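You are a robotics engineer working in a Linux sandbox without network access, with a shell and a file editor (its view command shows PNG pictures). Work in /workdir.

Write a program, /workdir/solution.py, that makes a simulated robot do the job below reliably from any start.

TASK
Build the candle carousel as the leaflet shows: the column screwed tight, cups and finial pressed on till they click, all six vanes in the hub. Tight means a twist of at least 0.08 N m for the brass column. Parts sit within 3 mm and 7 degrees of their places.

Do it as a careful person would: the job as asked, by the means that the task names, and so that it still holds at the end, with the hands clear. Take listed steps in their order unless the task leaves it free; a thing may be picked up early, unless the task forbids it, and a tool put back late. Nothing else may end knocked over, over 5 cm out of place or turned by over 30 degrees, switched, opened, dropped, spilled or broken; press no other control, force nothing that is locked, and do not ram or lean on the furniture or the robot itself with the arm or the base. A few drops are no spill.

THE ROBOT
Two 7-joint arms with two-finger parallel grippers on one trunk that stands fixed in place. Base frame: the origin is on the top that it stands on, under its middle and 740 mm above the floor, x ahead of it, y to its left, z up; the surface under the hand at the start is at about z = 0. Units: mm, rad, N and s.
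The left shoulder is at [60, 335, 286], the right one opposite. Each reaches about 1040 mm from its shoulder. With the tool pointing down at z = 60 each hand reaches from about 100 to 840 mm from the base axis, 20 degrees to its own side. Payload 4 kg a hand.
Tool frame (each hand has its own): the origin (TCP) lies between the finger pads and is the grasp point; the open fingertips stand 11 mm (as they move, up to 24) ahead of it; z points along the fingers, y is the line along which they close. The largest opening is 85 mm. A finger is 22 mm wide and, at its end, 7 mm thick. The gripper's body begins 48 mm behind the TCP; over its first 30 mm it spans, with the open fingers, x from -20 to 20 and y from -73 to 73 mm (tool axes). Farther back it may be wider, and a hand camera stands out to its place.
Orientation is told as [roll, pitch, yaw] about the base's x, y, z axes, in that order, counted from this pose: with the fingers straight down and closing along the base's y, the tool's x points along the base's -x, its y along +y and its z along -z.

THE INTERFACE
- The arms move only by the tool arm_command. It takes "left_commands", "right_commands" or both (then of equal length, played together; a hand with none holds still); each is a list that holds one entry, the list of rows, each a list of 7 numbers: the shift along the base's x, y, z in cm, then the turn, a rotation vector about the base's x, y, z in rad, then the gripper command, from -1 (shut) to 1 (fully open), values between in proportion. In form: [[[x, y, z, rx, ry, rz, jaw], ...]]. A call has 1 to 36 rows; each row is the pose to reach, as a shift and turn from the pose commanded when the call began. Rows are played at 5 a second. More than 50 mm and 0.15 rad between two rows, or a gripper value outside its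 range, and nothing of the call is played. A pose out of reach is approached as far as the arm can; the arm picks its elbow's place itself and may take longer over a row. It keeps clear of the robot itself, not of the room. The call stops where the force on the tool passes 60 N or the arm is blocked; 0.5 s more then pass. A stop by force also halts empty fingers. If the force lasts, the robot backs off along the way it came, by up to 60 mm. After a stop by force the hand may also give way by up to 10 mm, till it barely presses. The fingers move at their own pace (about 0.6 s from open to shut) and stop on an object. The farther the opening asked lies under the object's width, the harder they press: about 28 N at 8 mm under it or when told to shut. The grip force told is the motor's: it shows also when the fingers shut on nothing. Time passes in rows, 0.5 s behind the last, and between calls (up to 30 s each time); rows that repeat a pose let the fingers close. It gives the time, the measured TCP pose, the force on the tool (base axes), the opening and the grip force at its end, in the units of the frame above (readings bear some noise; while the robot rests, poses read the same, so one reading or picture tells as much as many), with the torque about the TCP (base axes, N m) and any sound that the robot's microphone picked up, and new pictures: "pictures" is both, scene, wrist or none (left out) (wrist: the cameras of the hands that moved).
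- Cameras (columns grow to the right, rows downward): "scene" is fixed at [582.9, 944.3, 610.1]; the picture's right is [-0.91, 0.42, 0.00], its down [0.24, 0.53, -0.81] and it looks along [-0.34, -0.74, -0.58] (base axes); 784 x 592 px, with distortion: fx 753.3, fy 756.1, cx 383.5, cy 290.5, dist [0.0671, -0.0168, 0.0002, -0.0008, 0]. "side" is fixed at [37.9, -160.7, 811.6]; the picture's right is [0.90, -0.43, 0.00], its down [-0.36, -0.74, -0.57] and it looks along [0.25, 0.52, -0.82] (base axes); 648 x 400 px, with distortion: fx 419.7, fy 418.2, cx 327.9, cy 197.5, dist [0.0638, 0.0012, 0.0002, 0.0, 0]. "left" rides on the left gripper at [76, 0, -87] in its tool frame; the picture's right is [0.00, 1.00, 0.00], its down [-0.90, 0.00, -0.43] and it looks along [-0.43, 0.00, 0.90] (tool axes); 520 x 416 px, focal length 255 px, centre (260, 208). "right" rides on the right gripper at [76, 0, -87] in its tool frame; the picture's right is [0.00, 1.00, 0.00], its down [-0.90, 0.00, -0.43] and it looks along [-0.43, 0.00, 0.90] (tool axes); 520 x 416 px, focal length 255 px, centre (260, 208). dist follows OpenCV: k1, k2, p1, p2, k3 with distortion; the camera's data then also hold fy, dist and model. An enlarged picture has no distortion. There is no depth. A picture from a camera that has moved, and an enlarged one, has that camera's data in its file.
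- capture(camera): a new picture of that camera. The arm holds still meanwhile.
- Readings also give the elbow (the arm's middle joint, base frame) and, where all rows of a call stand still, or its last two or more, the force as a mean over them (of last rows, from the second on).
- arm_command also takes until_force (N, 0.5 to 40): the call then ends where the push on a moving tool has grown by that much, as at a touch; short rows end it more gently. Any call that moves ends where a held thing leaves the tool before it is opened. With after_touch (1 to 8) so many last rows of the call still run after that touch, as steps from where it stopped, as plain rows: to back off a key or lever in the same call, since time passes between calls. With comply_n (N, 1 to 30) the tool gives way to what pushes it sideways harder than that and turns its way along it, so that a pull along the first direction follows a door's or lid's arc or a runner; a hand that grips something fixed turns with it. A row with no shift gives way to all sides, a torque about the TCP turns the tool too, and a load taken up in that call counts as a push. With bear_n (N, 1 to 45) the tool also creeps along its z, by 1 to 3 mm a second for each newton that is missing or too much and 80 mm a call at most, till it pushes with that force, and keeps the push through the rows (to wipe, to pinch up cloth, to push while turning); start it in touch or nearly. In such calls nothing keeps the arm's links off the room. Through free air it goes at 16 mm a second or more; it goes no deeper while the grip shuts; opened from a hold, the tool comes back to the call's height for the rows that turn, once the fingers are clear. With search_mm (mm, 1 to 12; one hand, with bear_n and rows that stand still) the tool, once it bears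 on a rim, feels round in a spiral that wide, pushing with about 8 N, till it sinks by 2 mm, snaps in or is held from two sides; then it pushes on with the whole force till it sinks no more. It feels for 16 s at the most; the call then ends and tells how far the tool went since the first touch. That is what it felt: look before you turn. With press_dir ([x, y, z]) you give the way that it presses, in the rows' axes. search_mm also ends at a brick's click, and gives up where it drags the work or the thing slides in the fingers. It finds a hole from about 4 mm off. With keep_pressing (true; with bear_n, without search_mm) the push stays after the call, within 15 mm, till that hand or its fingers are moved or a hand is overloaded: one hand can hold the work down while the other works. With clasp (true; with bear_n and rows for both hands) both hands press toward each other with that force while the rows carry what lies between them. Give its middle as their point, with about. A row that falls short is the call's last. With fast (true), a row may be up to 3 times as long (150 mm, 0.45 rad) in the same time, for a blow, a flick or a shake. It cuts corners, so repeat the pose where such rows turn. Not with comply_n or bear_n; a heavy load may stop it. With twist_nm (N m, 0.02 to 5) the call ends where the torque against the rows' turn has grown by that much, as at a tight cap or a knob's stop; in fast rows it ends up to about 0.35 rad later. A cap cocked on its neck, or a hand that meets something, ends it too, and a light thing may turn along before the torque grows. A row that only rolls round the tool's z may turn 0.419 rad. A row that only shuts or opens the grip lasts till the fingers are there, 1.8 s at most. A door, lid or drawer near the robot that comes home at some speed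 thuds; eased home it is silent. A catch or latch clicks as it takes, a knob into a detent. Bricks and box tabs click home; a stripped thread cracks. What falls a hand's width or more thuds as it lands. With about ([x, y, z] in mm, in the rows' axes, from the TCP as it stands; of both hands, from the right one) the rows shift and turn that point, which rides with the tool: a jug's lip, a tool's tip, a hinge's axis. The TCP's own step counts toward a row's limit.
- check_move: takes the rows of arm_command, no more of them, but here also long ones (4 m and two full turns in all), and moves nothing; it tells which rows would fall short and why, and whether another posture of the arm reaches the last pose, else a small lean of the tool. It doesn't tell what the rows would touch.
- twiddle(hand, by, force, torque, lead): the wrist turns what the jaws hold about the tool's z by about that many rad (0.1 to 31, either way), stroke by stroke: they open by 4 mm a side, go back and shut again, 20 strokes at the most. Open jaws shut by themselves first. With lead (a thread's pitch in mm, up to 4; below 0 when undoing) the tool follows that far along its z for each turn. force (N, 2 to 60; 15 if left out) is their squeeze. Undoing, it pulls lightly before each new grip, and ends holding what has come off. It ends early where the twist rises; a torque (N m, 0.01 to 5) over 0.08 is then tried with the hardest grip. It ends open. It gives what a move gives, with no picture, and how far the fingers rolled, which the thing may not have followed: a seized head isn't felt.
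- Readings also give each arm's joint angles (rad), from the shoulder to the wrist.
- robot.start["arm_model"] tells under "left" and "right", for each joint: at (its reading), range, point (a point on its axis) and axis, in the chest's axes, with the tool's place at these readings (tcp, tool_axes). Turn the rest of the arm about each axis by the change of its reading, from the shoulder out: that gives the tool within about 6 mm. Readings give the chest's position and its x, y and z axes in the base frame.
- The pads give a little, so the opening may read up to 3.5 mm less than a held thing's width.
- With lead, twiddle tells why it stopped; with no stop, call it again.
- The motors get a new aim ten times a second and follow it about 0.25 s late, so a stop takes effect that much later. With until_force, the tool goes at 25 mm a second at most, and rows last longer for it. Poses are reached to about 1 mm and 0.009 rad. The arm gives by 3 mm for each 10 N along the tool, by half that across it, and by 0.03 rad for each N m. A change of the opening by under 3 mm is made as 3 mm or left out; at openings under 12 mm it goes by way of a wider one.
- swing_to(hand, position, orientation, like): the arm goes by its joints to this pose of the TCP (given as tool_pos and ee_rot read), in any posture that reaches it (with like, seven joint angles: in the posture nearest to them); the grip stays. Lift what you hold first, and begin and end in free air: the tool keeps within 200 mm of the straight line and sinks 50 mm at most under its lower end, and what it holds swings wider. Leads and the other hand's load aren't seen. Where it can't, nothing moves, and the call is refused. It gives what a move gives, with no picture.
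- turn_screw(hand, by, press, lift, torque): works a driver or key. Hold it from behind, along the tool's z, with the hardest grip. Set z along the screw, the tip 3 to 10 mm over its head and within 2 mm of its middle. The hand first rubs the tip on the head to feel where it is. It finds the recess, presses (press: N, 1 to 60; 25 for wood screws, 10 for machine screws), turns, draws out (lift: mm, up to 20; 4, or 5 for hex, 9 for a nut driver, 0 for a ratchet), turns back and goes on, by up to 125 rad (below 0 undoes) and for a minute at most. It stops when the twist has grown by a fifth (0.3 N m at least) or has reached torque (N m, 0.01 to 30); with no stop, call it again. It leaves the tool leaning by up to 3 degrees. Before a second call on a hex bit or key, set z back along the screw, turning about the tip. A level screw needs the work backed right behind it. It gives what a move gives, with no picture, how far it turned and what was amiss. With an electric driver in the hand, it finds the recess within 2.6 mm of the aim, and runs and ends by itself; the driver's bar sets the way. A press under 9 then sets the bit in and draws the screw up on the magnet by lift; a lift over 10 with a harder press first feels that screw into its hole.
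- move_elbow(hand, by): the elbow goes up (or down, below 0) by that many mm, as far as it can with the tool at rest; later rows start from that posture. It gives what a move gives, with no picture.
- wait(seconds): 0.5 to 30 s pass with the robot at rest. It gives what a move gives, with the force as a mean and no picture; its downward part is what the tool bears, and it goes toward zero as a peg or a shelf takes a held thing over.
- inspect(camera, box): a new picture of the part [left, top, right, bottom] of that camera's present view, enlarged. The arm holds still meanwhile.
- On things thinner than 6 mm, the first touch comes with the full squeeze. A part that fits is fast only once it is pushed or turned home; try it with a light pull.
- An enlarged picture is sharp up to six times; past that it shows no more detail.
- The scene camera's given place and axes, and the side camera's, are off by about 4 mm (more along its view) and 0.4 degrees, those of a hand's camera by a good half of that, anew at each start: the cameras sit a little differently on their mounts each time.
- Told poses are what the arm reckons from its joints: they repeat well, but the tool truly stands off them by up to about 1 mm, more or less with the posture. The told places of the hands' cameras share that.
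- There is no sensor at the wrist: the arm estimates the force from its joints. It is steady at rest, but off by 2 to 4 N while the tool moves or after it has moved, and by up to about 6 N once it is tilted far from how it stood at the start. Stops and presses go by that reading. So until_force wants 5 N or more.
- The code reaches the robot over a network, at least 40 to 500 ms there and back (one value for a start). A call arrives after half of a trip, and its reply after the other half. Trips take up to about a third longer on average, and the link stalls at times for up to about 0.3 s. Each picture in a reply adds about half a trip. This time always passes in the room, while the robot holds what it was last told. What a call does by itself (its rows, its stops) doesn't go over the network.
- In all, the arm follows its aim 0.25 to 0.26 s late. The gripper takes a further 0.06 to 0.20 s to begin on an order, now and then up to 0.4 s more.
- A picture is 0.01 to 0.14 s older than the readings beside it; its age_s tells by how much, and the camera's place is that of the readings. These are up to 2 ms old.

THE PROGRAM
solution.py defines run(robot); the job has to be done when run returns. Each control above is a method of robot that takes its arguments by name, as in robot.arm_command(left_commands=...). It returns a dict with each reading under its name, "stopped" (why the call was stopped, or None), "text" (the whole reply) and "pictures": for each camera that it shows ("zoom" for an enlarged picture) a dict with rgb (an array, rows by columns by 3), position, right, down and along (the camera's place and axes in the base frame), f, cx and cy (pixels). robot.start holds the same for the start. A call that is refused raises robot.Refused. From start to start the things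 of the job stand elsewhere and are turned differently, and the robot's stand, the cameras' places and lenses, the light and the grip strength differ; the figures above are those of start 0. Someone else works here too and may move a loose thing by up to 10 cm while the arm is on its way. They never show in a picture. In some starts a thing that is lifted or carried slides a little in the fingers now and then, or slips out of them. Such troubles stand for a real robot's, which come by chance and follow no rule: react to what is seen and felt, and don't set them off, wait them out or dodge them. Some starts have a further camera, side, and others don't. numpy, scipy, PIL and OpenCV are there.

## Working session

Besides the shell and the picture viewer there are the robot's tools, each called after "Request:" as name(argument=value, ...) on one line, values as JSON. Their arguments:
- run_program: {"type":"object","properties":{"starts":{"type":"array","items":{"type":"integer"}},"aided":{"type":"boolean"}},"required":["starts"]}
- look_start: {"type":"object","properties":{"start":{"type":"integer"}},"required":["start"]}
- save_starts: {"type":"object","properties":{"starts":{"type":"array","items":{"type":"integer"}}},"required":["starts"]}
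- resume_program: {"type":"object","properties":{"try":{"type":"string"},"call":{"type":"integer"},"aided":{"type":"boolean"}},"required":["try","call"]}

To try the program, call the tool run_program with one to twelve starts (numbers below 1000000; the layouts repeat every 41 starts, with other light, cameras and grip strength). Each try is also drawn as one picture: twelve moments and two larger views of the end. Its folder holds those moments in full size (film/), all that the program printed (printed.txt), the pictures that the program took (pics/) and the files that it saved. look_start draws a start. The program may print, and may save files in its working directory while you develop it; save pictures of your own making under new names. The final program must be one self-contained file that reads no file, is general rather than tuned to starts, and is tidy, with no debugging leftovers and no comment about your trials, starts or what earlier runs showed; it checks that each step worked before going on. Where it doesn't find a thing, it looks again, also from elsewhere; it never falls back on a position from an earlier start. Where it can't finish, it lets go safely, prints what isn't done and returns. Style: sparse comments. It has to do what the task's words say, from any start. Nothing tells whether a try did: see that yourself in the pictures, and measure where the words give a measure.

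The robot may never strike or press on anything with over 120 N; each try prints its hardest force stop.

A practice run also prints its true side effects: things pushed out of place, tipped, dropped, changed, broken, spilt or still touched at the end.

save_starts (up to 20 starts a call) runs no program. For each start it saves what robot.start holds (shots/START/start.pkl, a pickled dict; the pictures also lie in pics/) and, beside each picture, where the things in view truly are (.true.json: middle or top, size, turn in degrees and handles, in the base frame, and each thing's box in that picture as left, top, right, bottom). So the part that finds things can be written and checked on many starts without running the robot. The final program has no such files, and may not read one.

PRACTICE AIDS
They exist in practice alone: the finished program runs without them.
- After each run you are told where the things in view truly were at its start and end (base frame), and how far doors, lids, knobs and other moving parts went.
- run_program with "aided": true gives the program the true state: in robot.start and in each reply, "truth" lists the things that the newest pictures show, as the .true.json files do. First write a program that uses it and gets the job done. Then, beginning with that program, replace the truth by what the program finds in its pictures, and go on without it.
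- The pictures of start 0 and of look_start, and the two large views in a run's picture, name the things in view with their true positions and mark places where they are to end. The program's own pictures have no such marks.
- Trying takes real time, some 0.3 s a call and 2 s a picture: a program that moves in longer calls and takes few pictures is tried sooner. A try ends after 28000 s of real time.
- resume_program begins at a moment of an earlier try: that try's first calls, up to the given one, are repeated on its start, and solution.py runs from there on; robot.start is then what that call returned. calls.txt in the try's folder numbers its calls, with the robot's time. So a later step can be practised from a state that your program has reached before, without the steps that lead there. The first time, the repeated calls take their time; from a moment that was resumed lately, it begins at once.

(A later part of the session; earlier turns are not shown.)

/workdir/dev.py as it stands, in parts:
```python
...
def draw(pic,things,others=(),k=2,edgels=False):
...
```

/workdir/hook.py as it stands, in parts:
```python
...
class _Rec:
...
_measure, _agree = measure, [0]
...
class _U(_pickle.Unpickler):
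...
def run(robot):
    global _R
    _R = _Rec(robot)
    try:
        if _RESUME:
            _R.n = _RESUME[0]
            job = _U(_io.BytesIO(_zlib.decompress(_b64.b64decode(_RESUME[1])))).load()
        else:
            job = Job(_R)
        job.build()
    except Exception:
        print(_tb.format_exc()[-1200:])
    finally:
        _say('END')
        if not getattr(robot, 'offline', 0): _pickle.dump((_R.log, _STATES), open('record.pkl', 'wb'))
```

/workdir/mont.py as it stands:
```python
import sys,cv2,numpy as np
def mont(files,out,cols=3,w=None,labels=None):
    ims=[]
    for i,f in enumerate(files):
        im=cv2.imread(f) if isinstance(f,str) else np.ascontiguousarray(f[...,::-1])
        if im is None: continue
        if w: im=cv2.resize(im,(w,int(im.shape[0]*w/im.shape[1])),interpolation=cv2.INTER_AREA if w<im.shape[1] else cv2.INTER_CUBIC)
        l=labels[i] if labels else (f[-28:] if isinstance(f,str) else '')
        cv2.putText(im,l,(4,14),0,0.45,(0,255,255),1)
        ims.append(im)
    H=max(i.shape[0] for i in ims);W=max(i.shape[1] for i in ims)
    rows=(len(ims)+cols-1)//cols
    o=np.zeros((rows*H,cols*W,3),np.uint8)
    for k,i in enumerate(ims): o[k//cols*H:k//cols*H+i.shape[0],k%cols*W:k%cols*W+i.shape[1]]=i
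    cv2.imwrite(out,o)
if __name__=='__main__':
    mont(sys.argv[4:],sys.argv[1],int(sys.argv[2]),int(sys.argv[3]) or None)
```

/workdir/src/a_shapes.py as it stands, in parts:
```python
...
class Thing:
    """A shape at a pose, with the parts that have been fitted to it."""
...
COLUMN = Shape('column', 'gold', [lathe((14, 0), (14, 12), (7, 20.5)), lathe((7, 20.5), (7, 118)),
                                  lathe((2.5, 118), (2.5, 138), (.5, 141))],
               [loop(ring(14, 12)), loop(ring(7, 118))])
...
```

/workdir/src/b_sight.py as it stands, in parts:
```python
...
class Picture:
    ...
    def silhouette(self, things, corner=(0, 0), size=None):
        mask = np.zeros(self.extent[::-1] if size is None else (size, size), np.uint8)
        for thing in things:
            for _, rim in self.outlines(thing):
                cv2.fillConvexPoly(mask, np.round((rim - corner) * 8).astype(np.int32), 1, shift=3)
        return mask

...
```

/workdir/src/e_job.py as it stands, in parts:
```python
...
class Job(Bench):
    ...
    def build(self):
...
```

Request:
run_program(starts=[0,1,2,3], aided=true)

```text
start 0: the program ran to its end; ended at 407 s after 301 calls; force stops 0; side effects: none; picture: runs/015_start0/film.png
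truly, at the start (base frame, mm): carousel base middle [274.0, 264.0, 15.0], turned -153.0 degrees; chime candle middle [587.0, 453.0, 36.0], turned -135.0 degrees; chime candle middle [555.0, 421.0, 36.0], turned -135.0 degrees; chime candle middle [523.0, 389.0, 36.0], turned -135.0 degrees; fan hub middle [255.0, 508.0, 18.0], turned -108.0 degrees; fan vane middle [90.0, 215.0, 24.0], turned -45.0 degrees; fan vane middle [51.0, 176.0, 24.0], turned -45.0 degrees; fan vane middle [12.0, 137.0, 24.0], turned -45.0 degrees; fan vane middle [206.0, 98.0, 24.0], turned -45.0 degrees; fan vane middle [167.0, 59.0, 24.0], turned -45.0 degrees; fan vane middle [128.0, 20.0, 24.0], turned -45.0 degrees; brass column middle [440.0, 301.0, 71.0], turned -125.0 degrees; brass cup middle [401.0, 434.0, 12.0], turned -112.0 degrees; brass cup middle [409.0, 347.0, 12.0], turned -136.0 degrees; brass cup middle [461.0, 448.0, 12.0], turned -152.0 degrees; flame finial middle [352.0, 463.0, 16.0], turned -121.0 degrees
truly, at the end (base frame, mm): carousel base middle [274.0, 265.0, 15.0], turned -153.0 degrees; chime candle middle [587.0, 453.0, 36.0], turned -135.0 degrees; chime candle middle [555.0, 421.0, 36.0], turned -135.0 degrees; chime candle middle [523.0, 389.0, 36.0], turned -135.0 degrees; fan hub middle [255.0, 508.0, 18.0], turned -108.0 degrees; fan vane middle [90.0, 215.0, 24.0], turned -45.0 degrees; fan vane middle [51.0, 176.0, 24.0], turned -45.0 degrees; fan vane middle [12.0, 137.0, 24.0], turned -45.0 degrees; fan vane middle [206.0, 98.0, 24.0], turned -45.0 degrees; fan vane middle [167.0, 59.0, 24.0], turned -45.0 degrees; fan vane middle [128.0, 20.0, 24.0], turned -45.0 degrees; brass column middle [274.0, 265.0, 95.0], turned -137.0 degrees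; brass cup middle [401.0, 434.0, 12.0], turned -112.0 degrees; brass cup middle [409.0, 347.0, 12.0], turned -136.0 degrees; brass cup middle [461.0, 448.0, 12.0], turned -152.0 degrees; flame finial middle [352.0, 463.0, 16.0], turned -121.0 degrees
5] err [ -98.6 -144.4  -24.5] tilt 0.0/0 yaw 0/-137.0
[193 254s]   reject column 0.13 at [179.  123.2  70.5] err [ -95.  -141.8  -24.5] tilt 0.0/0 yaw 0/-137.0
[196 259s] MISHAP no loose column is in sight
no loose column is in sight; looking again
[196 259s] -- advance cpu 9
[196 259s] SEARCH column
[214 284s]   confirm candle 0.80 at [523.2 389.7  36. ] err [ 0.2  0.7 -0. ] tilt 0.0/0 yaw -0/-135.0
[214 284s]   confirm candle 0.80 at [555.  421.5  36. ] err [-0.   0.5 -0. ] tilt 0.0/0 yaw -0/-135.0
[218 290s]   reject column 0.09 at [175.9 120.3  70.5] err [ -98.1 -144.7  -24.5] tilt 0.0/0 yaw 0/-137.0
[227 303s]   reject column 0.15 at [182.1 125.2  70.5] err [ -91.9 -139.8  -24.5] tilt 0.0/0 yaw 0/-137.0
[228 303s]   reject column 0.10 at [163.3 108.3  70.5] err [-110.7 -156.7  -24.5] tilt 0.0/0 yaw 0/-137.0
[229 303s]   reject column 0.11 at [132.4  75.6  70.5] err [-141.6 -189.4  -24.5] tilt 0.0/0 yaw 0/-137.0
[232 309s] MISHAP no loose column is in sight
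no loose column is in sight; looking again
[232 309s] -- advance cpu 11
[232 309s] SEARCH column
[250 335s]   reject candle 0.81 at [522.8 389.5  36. ] err [-0.2  0.5  0. ] tilt 0.0/0 yaw 0/-135.0
[250 335s]   confirm candle 0.78 at [554.5 421.5  36. ] err [-0.5  0.5 -0. ] tilt 0.0/0 yaw -0/-135.0
[254 340s]   reject column 0.11 at [176.4 121.2  70.5] err [ -97.6 -143.8  -24.5] tilt 0.0/0 yaw 0/-137.0
[263 353s]   reject column 0.10 at [163.4 108.4  70.5] err [-110.6 -156.6  -24.5] tilt 0.0/0 yaw 0/-137.0
[263 353s]   reject column 0.12 at [182.2 125.4  70.5] err [ -91.8 -139.6  -24.5] tilt 0.0/0 yaw 0/-137.0
[267 358s]   confirm candle 0.66 at [527.3 391.3  36. ] err [ 4.3  2.3 -0. ] tilt 0.0/0 yaw 0/-135.0
[267 358s] MISHAP no loose column is in sight
no loose column is in sight; looking again
[267 358s] -- advance cpu 12
[267 358s] SEARCH column
[285 384s]   confirm candle 0.83 at [523.7 389.2  36. ] err [ 0.7  0.2 -0. ] tilt 0.0/0 yaw -0/-135.0
[289 389s]   reject column 0.07 at [176.8 122.   70.5] err [ -97.2 -143.   -24.5] tilt 0.0/0 yaw 0/-137.0
[298 402s]   reject column 0.09 at [163.5 108.9  70.5] err [-110.5 -156.1  -24.5] tilt 0.0/0 yaw 0/-137.0
[298 402s]   reject column 0.14 at [181.6 124.9  70.5] err [ -92.4 -140.1  -24.5] tilt 0.0/0 yaw 0/-137.0
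[301 406s] MISHAP no loose column is in sight
no loose column is in sight; looking again
not done: 1 x column not fitted, 3 x cup not fitted, 3 x candle not fitted, 1 x hub not fitted, 1 x finial not fitted, 6 x vane not fitted
[301 406s] END

start 1: the program ran to its end; ended at 371 s after 294 calls; force stops 0; side effects: none; picture: runs/015_start1/film.png
truly, at the start (base frame, mm): carousel base middle [304.0, 220.0, 15.0], turned -144.0 degrees; chime candle middle [587.0, 453.0, 36.0], turned -135.0 degrees; chime candle middle [555.0, 421.0, 36.0], turned -135.0 degrees; chime candle middle [523.0, 389.0, 36.0], turned -135.0 degrees; fan hub middle [228.0, 469.0, 18.0], turned -106.0 degrees; fan vane middle [89.0, 215.0, 24.0], turned -45.0 degrees; fan vane middle [51.0, 176.0, 24.0], turned -45.0 degrees; fan vane middle [12.0, 137.0, 24.0], turned -45.0 degrees; fan vane middle [206.0, 98.0, 24.0], turned -45.0 degrees; fan vane middle [167.0, 59.0, 24.0], turned -45.0 degrees; fan vane middle [128.0, 20.0, 24.0], turned -45.0 degrees; brass column middle [454.0, 255.0, 71.0], turned -149.0 degrees; brass cup middle [454.0, 373.0, 12.0], turned -141.0 degrees; brass cup middle [371.0, 367.0, 12.0], turned -154.0 degrees; brass cup middle [488.0, 441.0, 12.0], turned -120.0 degrees; flame finial middle [275.0, 525.0, 16.0], turned -170.0 degrees
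truly, at the end (base frame, mm): carousel base middle [304.0, 219.0, 15.0], turned -144.0 degrees; chime candle middle [587.0, 453.0, 36.0], turned -135.0 degrees; chime candle middle [555.0, 421.0, 36.0], turned -135.0 degrees; chime candle middle [523.0, 389.0, 36.0], turned -135.0 degrees; fan hub middle [228.0, 469.0, 18.0], turned -106.0 degrees; fan vane middle [89.0, 215.0, 24.0], turned -45.0 degrees; fan vane middle [51.0, 176.0, 24.0], turned -45.0 degrees; fan vane middle [12.0, 137.0, 24.0], turned -45.0 degrees; fan vane middle [206.0, 98.0, 24.0], turned -45.0 degrees; fan vane middle [167.0, 59.0, 24.0], turned -45.0 degrees; fan vane middle [128.0, 20.0, 24.0], turned -45.0 degrees; brass column middle [304.0, 219.0, 95.0], turned -163.0 degrees; brass cup middle [454.0, 373.0, 12.0], turned -141.0 degrees; brass cup middle [371.0, 367.0, 12.0], turned -154.0 degrees; brass cup middle [488.0, 441.0, 12.0], turned -120.0 degrees; flame finial middle [275.0, 525.0, 16.0], turned -170.0 degrees
 sight
no loose column is in sight; looking again
[188 235s] -- advance cpu 9
[188 235s] SEARCH column
[194 242s]   confirm candle 0.57 at [524.6 388.9  35.9] err [ 1.6 -0.1 -0.1] tilt 0.0/0 yaw 0/-135.0
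[207 259s]   confirm candle 0.83 at [521.4 388.7  36. ] err [-1.6 -0.3 -0. ] tilt 0.0/0 yaw -0/-135.0
[207 259s]   confirm candle 0.78 at [553.1 420.4  36. ] err [-1.9 -0.6 -0. ] tilt 0.0/0 yaw -0/-135.0
[211 263s]   reject column 0.08 at [175.3 120.1  70.5] err [-128.7  -98.9  -24.5] tilt 0.0/0 yaw 0/-163.0
[220 276s]   reject column 0.10 at [165.  108.2  70.5] err [-139.  -110.8  -24.5] tilt 0.0/0 yaw 0/-163.0
[220 276s]   reject column 0.16 at [182.6 123.9  70.5] err [-121.4  -95.1  -24.5] tilt 0.0/0 yaw 0/-163.0
[223 280s] MISHAP no loose column is in sight
no loose column is in sight; looking again
[223 280s] -- advance cpu 10
[223 280s] SEARCH column
[241 304s]   reject candle 0.81 at [521.5 389.3  36. ] err [-1.5  0.3  0. ] tilt 0.0/0 yaw 0/-135.0
[241 304s]   confirm candle 0.79 at [553.1 420.7  36. ] err [-1.9 -0.3 -0. ] tilt 0.0/0 yaw 0/-135.0
[245 309s]   reject column 0.10 at [176.5 121.1  70.5] err [-127.5  -97.9  -24.5] tilt 0.0/0 yaw 0/-163.0
[254 320s]   reject column 0.09 at [165.8 107.8  70.5] err [-138.2 -111.2  -24.5] tilt 0.0/0 yaw 0/-163.0
[254 320s]   reject column 0.16 at [183.5 125.2  70.5] err [-120.5  -93.8  -24.5] tilt 0.0/0 yaw 0/-163.0
[258 325s]   confirm candle 0.66 at [525.3 386.3  36. ] err [ 2.3 -2.7 -0. ] tilt 0.0/0 yaw 0/-135.0
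[258 325s] MISHAP no loose column is in sight
no loose column is in sight; looking again
[258 325s] -- advance cpu 12
[258 325s] SEARCH column
[276 349s]   reject candle 0.84 at [522.8 389.2  36. ] err [-0.2  0.2  0. ] tilt 0.0/0 yaw 0/-135.0
[276 349s]   confirm candle 0.79 at [553.  420.3  36. ] err [-2.  -0.7 -0. ] tilt 0.0/0 yaw 0/-135.0
[280 354s]   reject column 0.09 at [177.2 122.1  70.5] err [-126.8  -96.9  -24.5] tilt 0.0/0 yaw 0/-163.0
[289 366s]   reject column 0.14 at [182.7 124.6  70.5] err [-121.3  -94.4  -24.5] tilt 0.0/0 yaw 0/-163.0
[290 366s]   reject column 0.08 at [165.1 107.2  70.5] err [-138.9 -111.8  -24.5] tilt 0.0/0 yaw 0/-163.0
[291 366s]   reject column 0.11 at [135.7  78.2  70.5] err [-168.3 -140.8  -24.5] tilt 0.0/0 yaw 0/-163.0
[294 371s] MISHAP no loose column is in sight
no loose column is in sight; looking again
not done: 1 x column not fitted, 3 x cup not fitted, 3 x candle not fitted, 1 x hub not fitted, 1 x finial not fitted, 6 x vane not fitted
[294 371s] END

start 2: the program ran to its end; ended at 432 s after 287 calls; force stops 0; side effects: none; picture: runs/015_start2/film.png
truly, at the start (base frame, mm): carousel base middle [253.0, 258.0, 15.0], turned -158.0 degrees; chime candle middle [587.0, 453.0, 36.0], turned -135.0 degrees; chime candle middle [555.0, 421.0, 36.0], turned -135.0 degrees; chime candle middle [523.0, 389.0, 36.0], turned -135.0 degrees; fan hub middle [247.0, 467.0, 18.0], turned -150.0 degrees; fan vane middle [90.0, 215.0, 24.0], turned -45.0 degrees; fan vane middle [51.0, 176.0, 24.0], turned -45.0 degrees; fan vane middle [12.0, 137.0, 24.0], turned -45.0 degrees; fan vane middle [206.0, 98.0, 24.0], turned -45.0 degrees; fan vane middle [167.0, 59.0, 24.0], turned -45.0 degrees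; fan vane middle [128.0, 20.0, 24.0], turned -45.0 degrees; brass column middle [442.0, 295.0, 71.0], turned -111.0 degrees; brass cup middle [404.0, 361.0, 12.0], turned -102.0 degrees; brass cup middle [441.0, 514.0, 12.0], turned -130.0 degrees; brass cup middle [546.0, 496.0, 12.0], turned -144.0 degrees; flame finial middle [318.0, 587.0, 16.0], turned -168.0 degrees
truly, at the end (base frame, mm): carousel base middle [253.0, 258.0, 15.0], turned -158.0 degrees; chime candle middle [587.0, 453.0, 36.0], turned -135.0 degrees; chime candle middle [555.0, 421.0, 36.0], turned -135.0 degrees; chime candle middle [523.0, 389.0, 36.0], turned -135.0 degrees; fan hub middle [247.0, 467.0, 18.0], turned -150.0 degrees; fan vane middle [90.0, 215.0, 24.0], turned -45.0 degrees; fan vane middle [51.0, 176.0, 24.0], turned -45.0 degrees; fan vane middle [12.0, 137.0, 24.0], turned -45.0 degrees; fan vane middle [206.0, 98.0, 24.0], turned -45.0 degrees; fan vane middle [167.0, 59.0, 24.0], turned -45.0 degrees; fan vane middle [128.0, 20.0, 24.0], turned -45.0 degrees; brass column middle [253.0, 258.0, 95.0], turned -129.0 degrees; brass cup middle [404.0, 361.0, 12.0], turned -102.0 degrees; brass cup middle [441.0, 514.0, 12.0], turned -130.0 degrees; brass cup middle [546.0, 496.0, 12.0], turned -144.0 degrees; flame finial middle [318.0, 587.0, 16.0], turned -168.0 degrees
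] tilt 0.0/0 yaw 0/-129.0
[148 218s] MISHAP no loose column is in sight
no loose column is in sight; looking again
[148 218s] -- advance cpu 7
[148 218s] SEARCH column
[166 246s]   confirm candle 0.83 at [522.3 387.   36. ] err [-0.7 -2.   0. ] tilt 0.0/0 yaw -0/-135.0
[170 252s]   reject column 0.16 at [179.  120.6  70.5] err [ -74.  -137.4  -24.5] tilt 0.0/0 yaw 0/-129.0
[179 265s]   reject column 0.14 at [181.5 126.1  70.5] err [ -71.5 -131.9  -24.5] tilt 0.0/0 yaw 0/-129.0
[182 270s] MISHAP no loose column is in sight
no loose column is in sight; looking again
[182 270s] -- advance cpu 9
[182 270s] SEARCH column
[200 298s]   reject candle 0.83 at [522.5 386.6  36. ] err [-0.5 -2.4  0. ] tilt 0.0/0 yaw 0/-135.0
[200 298s]   confirm candle 0.81 at [553.9 418.4  36. ] err [-1.1 -2.6 -0. ] tilt 0.0/0 yaw 0/-135.0
[204 304s]   reject column 0.14 at [177.7 120.6  70.5] err [ -75.3 -137.4  -24.5] tilt 0.0/0 yaw 0/-129.0
[213 318s]   reject column 0.13 at [181.9 125.   70.5] err [ -71.1 -133.   -24.5] tilt 0.0/0 yaw 0/-129.0
[217 323s]   confirm candle 0.70 at [524.9 389.8  36. ] err [ 1.9  0.8 -0. ] tilt 0.0/0 yaw 0/-135.0
[217 323s] MISHAP no loose column is in sight
no loose column is in sight; looking again
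[217 323s] -- advance cpu 10
[217 323s] SEARCH column
[235 352s]   confirm candle 0.84 at [522.3 387.1  36. ] err [-0.7 -1.9  0. ] tilt 0.0/0 yaw -0/-135.0
[239 357s]   reject column 0.13 at [176.4 120.3  70.5] err [ -76.6 -137.7  -24.5] tilt 0.0/0 yaw 0/-129.0
[248 372s]   reject column 0.11 at [179.5 123.5  70.5] err [ -73.5 -134.5  -24.5] tilt 0.0/0 yaw 0/-129.0
[251 377s] MISHAP no loose column is in sight
no loose column is in sight; looking again
[251 377s] -- advance cpu 11
[251 377s] SEARCH column
[269 405s]   reject candle 0.83 at [522.3 387.1  36. ] err [-0.7 -1.9  0. ] tilt 0.0/0 yaw 0/-135.0
[273 411s]   reject column 0.12 at [178.2 121.7  70.5] err [ -74.8 -136.3  -24.5] tilt 0.0/0 yaw 0/-129.0
[282 424s]   reject column 0.10 at [178.6 122.5  70.5] err [ -74.4 -135.5  -24.5] tilt 0.0/0 yaw 0/-129.0
[283 424s]   reject column 0.08 at [132.9  76.4  70.5] err [-120.1 -181.6  -24.5] tilt 0.0/0 yaw 0/-129.0
[287 430s]   confirm candle 0.69 at [525.  389.4  36. ] err [ 2.   0.4 -0. ] tilt 0.0/0 yaw 0/-135.0
[287 430s] MISHAP no loose column is in sight
no loose column is in sight; looking again
not done: 1 x column not fitted, 3 x cup not fitted, 3 x candle not fitted, 1 x hub not fitted, 1 x finial not fitted, 6 x vane not fitted
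[287 430s] END

start 3: the program ran to its end; ended at 480 s after 367 calls; force stops 0; side effects: carousel column is still touched; picture: runs/015_start3/film.png
truly, at the start (base frame, mm): carousel base middle [305.0, 281.0, 15.0], turned -141.0 degrees; chime candle middle [587.0, 453.0, 36.0], turned -135.0 degrees; chime candle middle [555.0, 421.0, 36.0], turned -135.0 degrees; chime candle middle [523.0, 389.0, 36.0], turned -135.0 degrees; fan hub middle [263.0, 489.0, 18.0], turned -124.0 degrees; fan vane middle [89.0, 215.0, 24.0], turned -45.0 degrees; fan vane middle [51.0, 176.0, 24.0], turned -45.0 degrees; fan vane middle [12.0, 137.0, 24.0], turned -45.0 degrees; fan vane middle [206.0, 98.0, 24.0], turned -45.0 degrees; fan vane middle [167.0, 59.0, 24.0], turned -45.0 degrees; fan vane middle [128.0, 20.0, 24.0], turned -45.0 degrees; brass column middle [454.0, 371.0, 71.0], turned -118.0 degrees; brass cup middle [399.0, 390.0, 12.0], turned -126.0 degrees; brass cup middle [404.0, 457.0, 12.0], turned -139.0 degrees; brass cup middle [469.0, 556.0, 12.0], turned -154.0 degrees; flame finial middle [286.0, 583.0, 16.0], turned -105.0 degrees
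truly, at the end (base frame, mm): carousel base middle [364.0, 504.0, 30.0], turned -40.0 degrees; chime candle middle [587.0, 453.0, 36.0], turned -135.0 degrees; chime candle middle [555.0, 421.0, 36.0], turned -135.0 degrees; chime candle middle [523.0, 389.0, 36.0], turned -135.0 degrees; fan hub middle [247.0, 489.0, 18.0], turned -126.0 degrees; fan vane middle [89.0, 215.0, 24.0], turned -45.0 degrees; fan vane middle [51.0, 176.0, 24.0], turned -45.0 degrees; fan vane middle [12.0, 137.0, 24.0], turned -45.0 degrees; fan vane middle [206.0, 98.0, 24.0], turned -45.0 degrees; fan vane middle [167.0, 59.0, 24.0], turned -45.0 degrees; fan vane middle [128.0, 20.0, 24.0], turned -45.0 degrees; brass column middle [350.0, 600.0, 300.0], turned 3.0 degrees; brass cup middle [399.0, 390.0, 12.0], turned -126.0 degrees; brass cup middle [405.0, 462.0, 12.0], turned -134.0 degrees; brass cup middle [469.0, 556.0, 12.0], turned -154.0 degrees; flame finial middle [286.0, 583.0, 16.0], turned -105.0 degrees
ilt 0.0/0 yaw 0/-154.0
[334 433s]   reject cup 0.16 at [538.1 406.1  12. ] err [139.1  16.1   0. ] tilt 0.0/0 yaw 0/-126.0
[334 433s]   reject base 0.04 at [373.1 482.7  15. ] err [  9.1 -21.3 -15. ] tilt 0.0/12 yaw 0/-40.0
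[334 433s]   reject base 0.07 at [364.6 520.1  15. ] err [  0.6  16.1 -15. ] tilt 0.0/12 yaw 0/-40.0
[338 440s]   reject cup 0.13 at [180.3 123.6  12. ] err [-218.7 -266.4   -0. ] tilt 0.0/0 yaw 0/-126.0
[339 440s]   reject base 0.09 at [375.3 507.9  15. ] err [ 11.3   3.9 -15. ] tilt 0.0/12 yaw 0/-40.0
[340 440s]   reject base 0.06 at [365.2 526.6  15. ] err [  1.2  22.6 -15. ] tilt 0.0/12 yaw 0/-40.0
[344 450s]   reject base 0.21 at [369.3 505.7  15. ] err [  5.3   1.7 -15. ] tilt 0.0/12 yaw 0/-40.0
[345 450s]   reject candle 0.83 at [522.7 388.6  36. ] err [-0.3 -0.4  0. ] tilt 0.0/0 yaw 0/-135.0
[345 450s]   confirm candle 0.80 at [554.6 420.3  36. ] err [-0.4 -0.7 -0. ] tilt 0.0/0 yaw -0/-135.0
[345 450s]   reject base 0.19 at [367.8 517.9  15. ] err [  3.8  13.9 -15. ] tilt 0.0/12 yaw 0/-40.0
[346 450s]   reject cup 0.16 at [179.9 125.4  12. ] err [-219.1 -264.6    0. ] tilt 0.0/0 yaw 0/-126.0
[347 450s]   reject cup 0.11 at [ 64.7 241.9  12. ] err [-334.3 -148.1    0. ] tilt 0.0/0 yaw 0/-126.0
[359 471s]   reject cup 0.09 at [120.1  64.5  12. ] err [-278.9 -325.5    0. ] tilt 0.0/0 yaw 0/-126.0
[359 471s]   reject cup 0.09 at [103.3  45.9  12. ] err [-295.7 -344.1    0. ] tilt 0.0/0 yaw 0/-126.0
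[360 471s]   reject cup 0.15 at [182.8 126.2  12. ] err [-216.2 -263.8    0. ] tilt 0.0/0 yaw 0/-126.0
[360 471s]   reject cup 0.10 at [165.3 109.   12. ] err [-233.7 -281.     0. ] tilt 0.0/0 yaw 0/-126.0
[364 476s]   reject base 0.11 at [374.9 513.   15. ] err [ 10.9   9.  -15. ] tilt 0.0/12 yaw 0/-40.0
[365 476s]   reject cup 0.12 at [515.9 378.   12. ] err [116.9 -12.    0. ] tilt 0.0/0 yaw 0/-126.0
[366 476s]   reject cup 0.11 at [124.7  65.6  12. ] err [-274.3 -324.4    0. ] tilt 0.0/0 yaw 0/-126.0
[366 476s]   reject cup 0.10 at [167.8 106.6  12. ] err [-231.2 -283.4    0. ] tilt 0.0/0 yaw 0/-126.0
[366 476s]   reject cup 0.14 at [106.8  45.4  12. ] err [-292.2 -344.6    0. ] tilt 0.0/0 yaw 0/-126.0
[367 476s]   confirm candle 0.69 at [529.4 392.8  36. ] err [ 6.4  3.8 -0. ] tilt 0.0/0 yaw 0/-135.0
[367 476s] MISHAP the base is not in sight
the base is not in sight; looking again
not done: 1 x column not fitted, 3 x cup not fitted, 3 x candle not fitted, 1 x hub not fitted, 1 x finial not fitted, 6 x vane not fitted
[367 476s] END
```

```bash
cd /workdir && head -32 runs/015_start0/printed.txt | cut -c1-170; echo; grep -v "reject\|confirm" runs/015_start3/printed.txt | head -50 | cut -c1-190; ls runs/015_start0/pics | sed -n 9,20p
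```

```text
[0 0s] -- advance cpu 0
[13 15s]   confirm base 0.66 at [274.4 261.6  13.3] err [ 0.4 -2.4 -1.7] tilt 0.0/0 yaw 58/-153.0
[14 15s]   confirm hub 0.71 at [254.9 507.8  17.9] err [-0.1 -0.2 -0.1] tilt 0.0/0 yaw 12/-108.0
[15 15s]   confirm cup 0.82 at [401.1 432.9  12.1] err [ 0.1 -1.1  0.1] tilt 0.0/0 yaw 0/-112.0
[15 15s]   confirm finial 0.71 at [352.3 463.1  16.1] err [0.3 0.1 0.1] tilt 0.0/0 yaw -0/-121.0
[15 15s]   confirm cup 0.77 at [409.4 346.4  12.1] err [ 0.4 -0.6  0.1] tilt 0.0/0 yaw 0/-136.0
[15 15s]   confirm cup 0.79 at [461.4 447.1  11.9] err [ 0.4 -0.9 -0.1] tilt 0.0/0 yaw -0/-152.0
[16 15s]   reject candle 0.45 at [595.3 447.9  36. ] err [ 8.3 -5.1  0. ] tilt 0.0/0 yaw 0/-135.0
[16 15s]   confirm candle 0.55 at [555.  420.9  35.9] err [ 0.  -0.1 -0.1] tilt 0.0/0 yaw 0/-135.0
[16 15s]   reject candle 0.42 at [568.5 410.7  36. ] err [ 13.5 -10.3   0. ] tilt 0.0/0 yaw 0/-135.0
[16 15s]   reject candle 0.44 at [534.4 377.   36. ] err [ 11.4 -12.    0. ] tilt 0.0/0 yaw 0/-135.0
[16 15s] SEARCH base column cup candle hub finial
[20 21s]   reject candle 0.49 at [593.5 450.2  36. ] err [ 6.5 -2.8  0. ] tilt 0.0/0 yaw 0/-135.0
[20 21s]   confirm candle 0.58 at [522.9 388.2  35.9] err [-0.1 -0.8 -0.1] tilt 0.0/0 yaw 0/-135.0
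[24 24s]   confirm candle 0.59 at [586.1 452.3  35.9] err [-0.9 -0.7 -0.1] tilt 0.0/0 yaw 0/-135.0
[28 29s]   confirm column 0.60 at [439.8 301.1  70.5] err [-0.2  0.1 -0.5] tilt 0.0/0 yaw 0/-125.0
[28 29s] PICK left column [439.8 301.1  -0. ] lean 0 yaw -180
[31 33s]   confirm column 0.65 at [439.6 300.8  70.5] err [-0.4 -0.2 -0.5] tilt 0.0/0 yaw -0/-125.0
[42 50s]   confirm base 0.72 at [273.7 264.7  14.2] err [-0.3  0.7 -0.8] tilt 0.0/0 yaw 58/-153.0
[43 50s]   load column 0.63 moved [-0.4 -0.1  0.2] at [273.1 261.2 123.4] err [-0.9  0.2 -0.6] tilt 0.2/0 yaw -12/-137.0 op 14.0
[49 60s]   feel off [-0.3  0.2  1.1] F [-2.6 -1.2  2.9]
[52 63s]   reject column 0.67 at [273.3 265.   94.5] err [-0.7  0.  -0.5] tilt 0.2/0 yaw -12/-137.0
[52 63s] MISHAP the column is not in its seat
the column is not in its seat; looking again
[52 63s] -- advance cpu 3
[52 63s] SEARCH column
[68 87s]   confirm candle 0.81 at [523.5 389.9  36. ] err [ 0.5  0.9 -0. ] tilt 0.0/0 yaw -0/-135.0
[72 92s]   reject column 0.10 at [174.9 118.7  70.5] err [ -99.1 -146.3  -24.5] tilt 0.0/0 yaw 0/-137.0
[83 106s]   reject column 0.15 at [182.2 125.1  70.5] err [ -91.8 -139.9  -24.5] tilt 0.0/0 yaw 0/-137.0
[84 106s]   reject column 0.09 at [163.3 108.2  70.5] err [-110.7 -156.8  -24.5] tilt 0.0/0 yaw 0/-137.0
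[87 111s] MISHAP no loose column is in sight
no loose column is in sight; looking again

[0 0s] -- advance cpu 1
[20 16s] SEARCH base column cup candle hub finial
[20 16s] PICK left column [453.3 371.5  -0.1] lean 0 yaw -170
[37 46s]   load column 0.59 moved [-0.7 -0.5  0. ] at [302.4 280.3 122.9] err [-0.6  0.3 -0.1] tilt 0.6/0 yaw -21/-139.0 op 13.5
[43 57s] stopped arm_command stopped in row 7 (left hand): the force on the tool changed by as much as was asked; the c
[43 57s]   feel off [-0.4 -0.3  2.8] F [1.8 1.8 1.4]
[44 59s] MISHAP the column did not go in
the column did not go in; looking again
[44 59s] -- advance cpu 3
[48 60s] MISHAP the base is not where it was
the base is not where it was; looking again
[48 60s] -- advance cpu 3
[48 60s] SEARCH base
[62 81s] heard thud
[103 130s] MISHAP the base is not in sight
the base is not in sight; looking again
[103 130s] -- advance cpu 17
[103 130s] SEARCH base
[158 200s] MISHAP the base is not in sight
the base is not in sight; looking again
[158 200s] -- advance cpu 30
[158 200s] SEARCH base
[209 270s] MISHAP the base is not in sight
the base is not in sight; looking again
[209 270s] -- advance cpu 43
[209 270s] SEARCH base
[265 341s] MISHAP the base is not in sight
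the base is not in sight; looking again
[265 341s] -- advance cpu 56
[265 341s] SEARCH base
[318 410s] MISHAP the base is not in sight
the base is not in sight; looking again
[318 410s] -- advance cpu 68
[318 410s] SEARCH base
[367 476s] MISHAP the base is not in sight
the base is not in sight; looking again
not done: 1 x column not fitted, 3 x cup not fitted, 3 x candle not fitted, 1 x hub not fitted, 1 x finial not fitted, 6 x vane not fitted
[367 476s] END
010_zoom.json
010_zoom.png
011_left.json
011_left.png
014_left.json
014_left.png
015_zoom.json
015_zoom.png
016_zoom.json
016_zoom.png
018_zoom.json
018_zoom.png
```

```bash
cd /workdir && cat > replay.py <<'EOF'
"""offline replay of a recorded try:  R=Replay(run); job=R.go(from_call,until_call)"""
import glob,pickle,json,time,os,sys,io,zlib,contextlib
for _f in sorted(glob.glob('/workdir/src/*.py'))+['/workdir/hook.py']: exec(compile(open(_f).read(),_f,'exec'))
from mont import mont
exec(open('/workdir/dev.py').read().split('linewidth=160)')[1])
class Halt(BaseException): pass
class Replay:
    offline=1
    class Refused(Exception): pass
    def __init__(s,run):
        s.dir=run if '/' in run else '/workdir/runs/'+run;s.log,s.states=pickle.load(open(s.dir+'/record.pkl','rb'));s.i=0;s.until=1e9
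        s.files={}
        s.start=s.fill(0)
        k=0
        s.picno={}
        for i,(n,kw,r) in enumerate(s.log):
            s.picno[i]=i
    def fill(s,i):
        r=s.log[i][2]
        if isinstance(r,str): raise s.Refused(r)
        pics={}
        for k,v in r['pictures'].items():
            f=s.picfile(i,k)
            pics[k]={**v,'rgb':cv2.imread(f)[...,::-1].copy() if f else np.zeros((416,520,3),np.uint8)}
        return {**r,'pictures':pics}
    def picfile(s,i,k):
        if not s.files:
            fs=sorted(glob.glob(s.dir+'/pics/*.png'),key=lambda f:int(os.path.basename(f).split('_')[0]))
            nums=sorted({int(os.path.basename(f).split('_')[0]) for f in fs})
            idx=[j for j,(n,kw,r) in enumerate(s.log) if not isinstance(r,str) and r['pictures']]
            s.files=dict(zip(idx[::-1],nums[::-1])) if len(idx)!=len(nums) and not s.log[0][2]['pictures'] else dict(zip(idx,nums))
        f=f'{s.dir}/pics/{s.files.get(i,-1):03d}_{k}.png'
        return f if os.path.exists(f) else None
    def __getattr__(s,name):
        def call(**kw):
            s.i+=1
            if s.i>s.until or s.i>=len(s.log): raise Halt
            if s.log[s.i][0]!=name: print('diverged at',s.i,name,s.log[s.i][0]);raise Halt
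            return s.fill(s.i)
        return call
    def state(s,n):
        global _R
        _R=_Rec(s);_R.n=n;s.i=n-min(s.states)
        return _U(_io.BytesIO(zlib.decompress(s.states[n]))).load()
    def go(s,until,frm=None,quiet=True):
        frm=max(k for k in s.states if k<until) if frm is None else frm
        job=s.state(frm);s.until=until-min(s.states)
        if frm==0:
            for a in job.arms: a.lens=s.start['pictures'][a.side]
        with contextlib.redirect_stdout(io.StringIO() if quiet else sys.stdout):
            try: job.build()
            except Halt: pass
        return job
def last_fits(n=1,k=1):
    ims=[]
    for a,kw,(pose,q) in _agree[1:][-n:]:
        pic,t=a[:2];o=a[2] if len(a)>2 else ()
        ims.append(draw(pic,[Thing(t.shape,pose)],o,k))
    return ims
EOF
cat > t8.py <<'EOF'
exec(open('/workdir/replay.py').read())
ims=[]
R=Replay('015_start0');job=R.go(52);ims+=last_fits(1)
a,kw,(pose,q)=_agree[-1];pic=a[0];t=Thing(COLUMN,pose)
print(q,fill(pic,t,a[2]))
m=pic.silhouette([t])>pic.silhouette(pic.cover);h,s=pic.tones;print(np.percentile(h[m],[10,30,50,70,90]),np.percentile(s[m]*100,[10,30,50,70,90]))
job=R.go(43);ims+=last_fits(2)
R=Replay('015_start3');job=R.go(37);ims+=last_fits(2)
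job=R.go(47);ims+=last_fits(1)
for i in range(36,48):
    n,kw,r=R.log[i];print(i,n,r.get('left_tool_pos'),r.get('left_ft_force'),r.get('left_wrist_torque'),r.get('left_ee_rot'),[(t['name'][-6:],t['centre'],t['tilt']) for t in r.get('truth',[]) if 'col' in t['name'] or 'base' in t['name']])
mont(ims,'tmp/a.png',3)
EOF
python t8.py
```

```text
Traceback (most recent call last):
  File "/workdir/t8.py", line 3, in <module>
    R=Replay('015_start0');job=R.go(52);ims+=last_fits(1)
  File "<string>", line 11, in __init__
FileNotFoundError: [Errno 2] No such file or directory: '/workdir/runs/015_start0/record.pkl'
```

```bash
cd /workdir && ls -la runs/015_start0 runs/014_start1 | head -30; ls; tail -3 runs/015_start0/printed.txt; find / -name "record*.pkl" 2>/dev/null | head
```

```text
runs/014_start1:
total 15920
drwxr-xr-x  4 agent agent     4096 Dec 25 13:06 .
drwxr-xr-x 28 agent agent     4096 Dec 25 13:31 ..
-rw-r--r--  1 agent agent     1732 Jan  1  1970 calls.txt
drwxr-xr-x  2 agent agent     4096 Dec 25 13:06 film
-rw-r--r--  1 agent agent  1331977 Jan  1  1970 film.png
drwxr-xr-x  2 agent agent     4096 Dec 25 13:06 pics
-rw-r--r--  1 agent agent        0 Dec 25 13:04 printed.txt
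-rw-r--r--  1 agent agent     4063 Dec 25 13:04 solution.py
-rw-r--r--  1 agent agent 14940804 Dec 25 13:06 views.pkl

runs/015_start0:
total 1400
drwxr-xr-x  4 agent agent    4096 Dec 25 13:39 .
drwxr-xr-x 28 agent agent    4096 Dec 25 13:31 ..
-rw-r--r--  1 agent agent    6500 Jan  1  1970 calls.txt
drwxr-xr-x  2 agent agent    4096 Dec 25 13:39 film
-rw-r--r--  1 agent agent 1328566 Jan  1  1970 film.png
drwxr-xr-x  2 agent agent   12288 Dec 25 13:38 pics
-rw-r--r--  1 agent agent    7071 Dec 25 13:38 printed.txt
-rw-r--r--  1 agent agent   61156 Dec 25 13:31 solution.py
build.py
dev.py
geo.py
hook.py
lib0.py
mont.py
pics
replay.py
runs
shots
solution.py
src
start0
t1.py
t2.py
t3.py
t4.py
t5.py
t6.py
t7.py
t8.py
t_base.py
t_hand.py
t_shapes.py
tmp
no loose column is in sight; looking again
not done: 1 x column not fitted, 3 x cup not fitted, 3 x candle not fitted, 1 x hub not fitted, 1 x finial not fitted, 6 x vane not fitted
[301 406s] END
```

```bash
cd /workdir && sed -i "s/if not getattr(robot, 'offline', 0):/if type(robot).__name__ != 'Replay':/" hook.py && head -56 runs/015_start0/calls.txt | awk '{printf "%s:%s ",$1,$4}'; echo; ls runs/015_start0/pics/*.png | head -24 | xargs -n1 basename | tr '\n' ' '; echo;  head -50 runs/015_start3/calls.txt | awk '{printf "%s:%s ",$1,$4}'; echo; ls runs/015_start3/pics/*.png | head -24 | xargs -n1 basename | tr '\n' ' '; sed -n 12,30p runs/015_start3/printed.txt | cut -c1-150
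```

```text
1:arm_command 2:arm_command 3:arm_command 4:arm_command 5:check_move 6:arm_command 7:arm_command 8:inspect 9:capture 10:check_move 11:arm_command 12:capture 13:inspect 14:inspect 15:inspect 16:inspect 17:check_move 18:arm_command 19:capture 20:inspect 21:check_move 22:arm_command 23:capture 24:inspect 25:check_move 26:arm_command 27:capture 28:inspect 29:check_move 30:arm_command 31:inspect 32:arm_command 33:arm_command 34:arm_command 35:arm_command 36:arm_command 37:arm_command 38:arm_command 39:arm_command 40:check_move 41:arm_command 42:inspect 43:inspect 44:arm_command 45:arm_command 46:arm_command 47:arm_command 48:arm_command 49:arm_command 50:arm_command 51:arm_command 52:inspect 53:check_move 54:arm_command 55:capture 56:check_move 
000_left.png 000_right.png 000_scene.png 000_side.png 010_zoom.png 011_left.png 014_left.png 015_zoom.png 016_zoom.png 018_zoom.png 019_zoom.png 022_left.png 023_zoom.png 027_left.png 028_zoom.png 032_left.png 033_zoom.png 036_zoom.png 050_zoom.png 051_zoom.png 062_zoom.png 066_left.png 069_left.png 073_left.png 
1:arm_command 2:arm_command 3:arm_command 4:arm_command 5:check_move 6:arm_command 7:arm_command 8:inspect 9:capture 10:check_move 11:arm_command 12:capture 13:inspect 14:inspect 15:inspect 16:inspect 17:inspect 18:inspect 19:inspect 20:inspect 21:check_move 22:arm_command 23:inspect 24:arm_command 25:arm_command 26:arm_command 27:arm_command 28:arm_command 29:arm_command 30:arm_command 31:arm_command 32:arm_command 33:arm_command 34:check_move 35:arm_command 36:inspect 37:inspect 38:arm_command 39:arm_command 40:arm_command 41:arm_command 42:arm_command 43:arm_command 44:arm_command 45:check_move 46:arm_command 47:inspect 48:capture 49:check_move 50:arm_command 
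000_left.png 000_right.png 000_scene.png 000_side.png 010_zoom.png 011_left.png 014_left.png 015_zoom.png 017_zoom.png 018_zoom.png 019_zoom.png 020_zoom.png 021_zoom.png 022_zoom.png 023_zoom.png 027_zoom.png 044_zoom.png 045_zoom.png 058_zoom.png 059_left.png 063_left.png 064_zoom.png 065_zoom.png 069_left.png [20 16s]   confirm candle 0.55 at [521.9 390.4  35.9] err [-1.1  1.4 -0.1] tilt 0.0/0 yaw -0/-135.0
[20 16s] SEARCH base column cup candle hub finial
[20 16s] PICK left column [453.3 371.5  -0.1] lean 0 yaw -170
[23 27s]   confirm column 0.65 at [453.4 370.8  70.5] err [-0.6 -0.2 -0.5] tilt 0.0/0 yaw -0/-118.0
[36 46s]   confirm base 0.53 at [303.6 281.1  12.4] err [-1.4  0.1 -2.6] tilt 0.0/0 yaw -51/-141.0
[37 46s]   load column 0.59 moved [-0.7 -0.5  0. ] at [302.4 280.3 122.9] err [-0.6  0.3 -0.1] tilt 0.6/0 yaw -21/-139.0 op 13.5
[43 57s] stopped arm_command stopped in row 7 (left hand): the force on the tool changed by as much as was asked; the c
[43 57s]   feel off [-0.4 -0.3  2.8] F [1.8 1.8 1.4]
[44 59s] MISHAP the column did not go in
the column did not go in; looking again
[44 59s] -- advance cpu 3
[47 60s]   reject base 0.13 at [303.6 281.1  12.4] err [ -1.4   0.1 -30.6] tilt 0.0/0 yaw -51/-141.0
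[48 60s] MISHAP the base is not where it was
the base is not where it was; looking again
[48 60s] -- advance cpu 3
[48 60s] SEARCH base
[52 67s]   reject base 0.04 at [539.3 339.5  15. ] err [ 232.3  -93.5 -228. ] tilt 0.0/11 yaw 0/2.0
[52 67s]   reject base 0.07 at [525.7 345.   15. ] err [ 218.7  -88.  -228. ] tilt 0.0/11 yaw 0/2.0
[53 67s]   reject base 0.03 at [393.2 219.4  15. ] err [  86.2 -213.6 -228. ] tilt 0.0/11 yaw 0/2.0
```

```bash
cd /workdir && python mont.py tmp/a.png 3 0 runs/015_start0/pics/{050,051,062}_zoom.png runs/015_start3/pics/{044,045,058}_zoom.png
```

```text
(no output)
```

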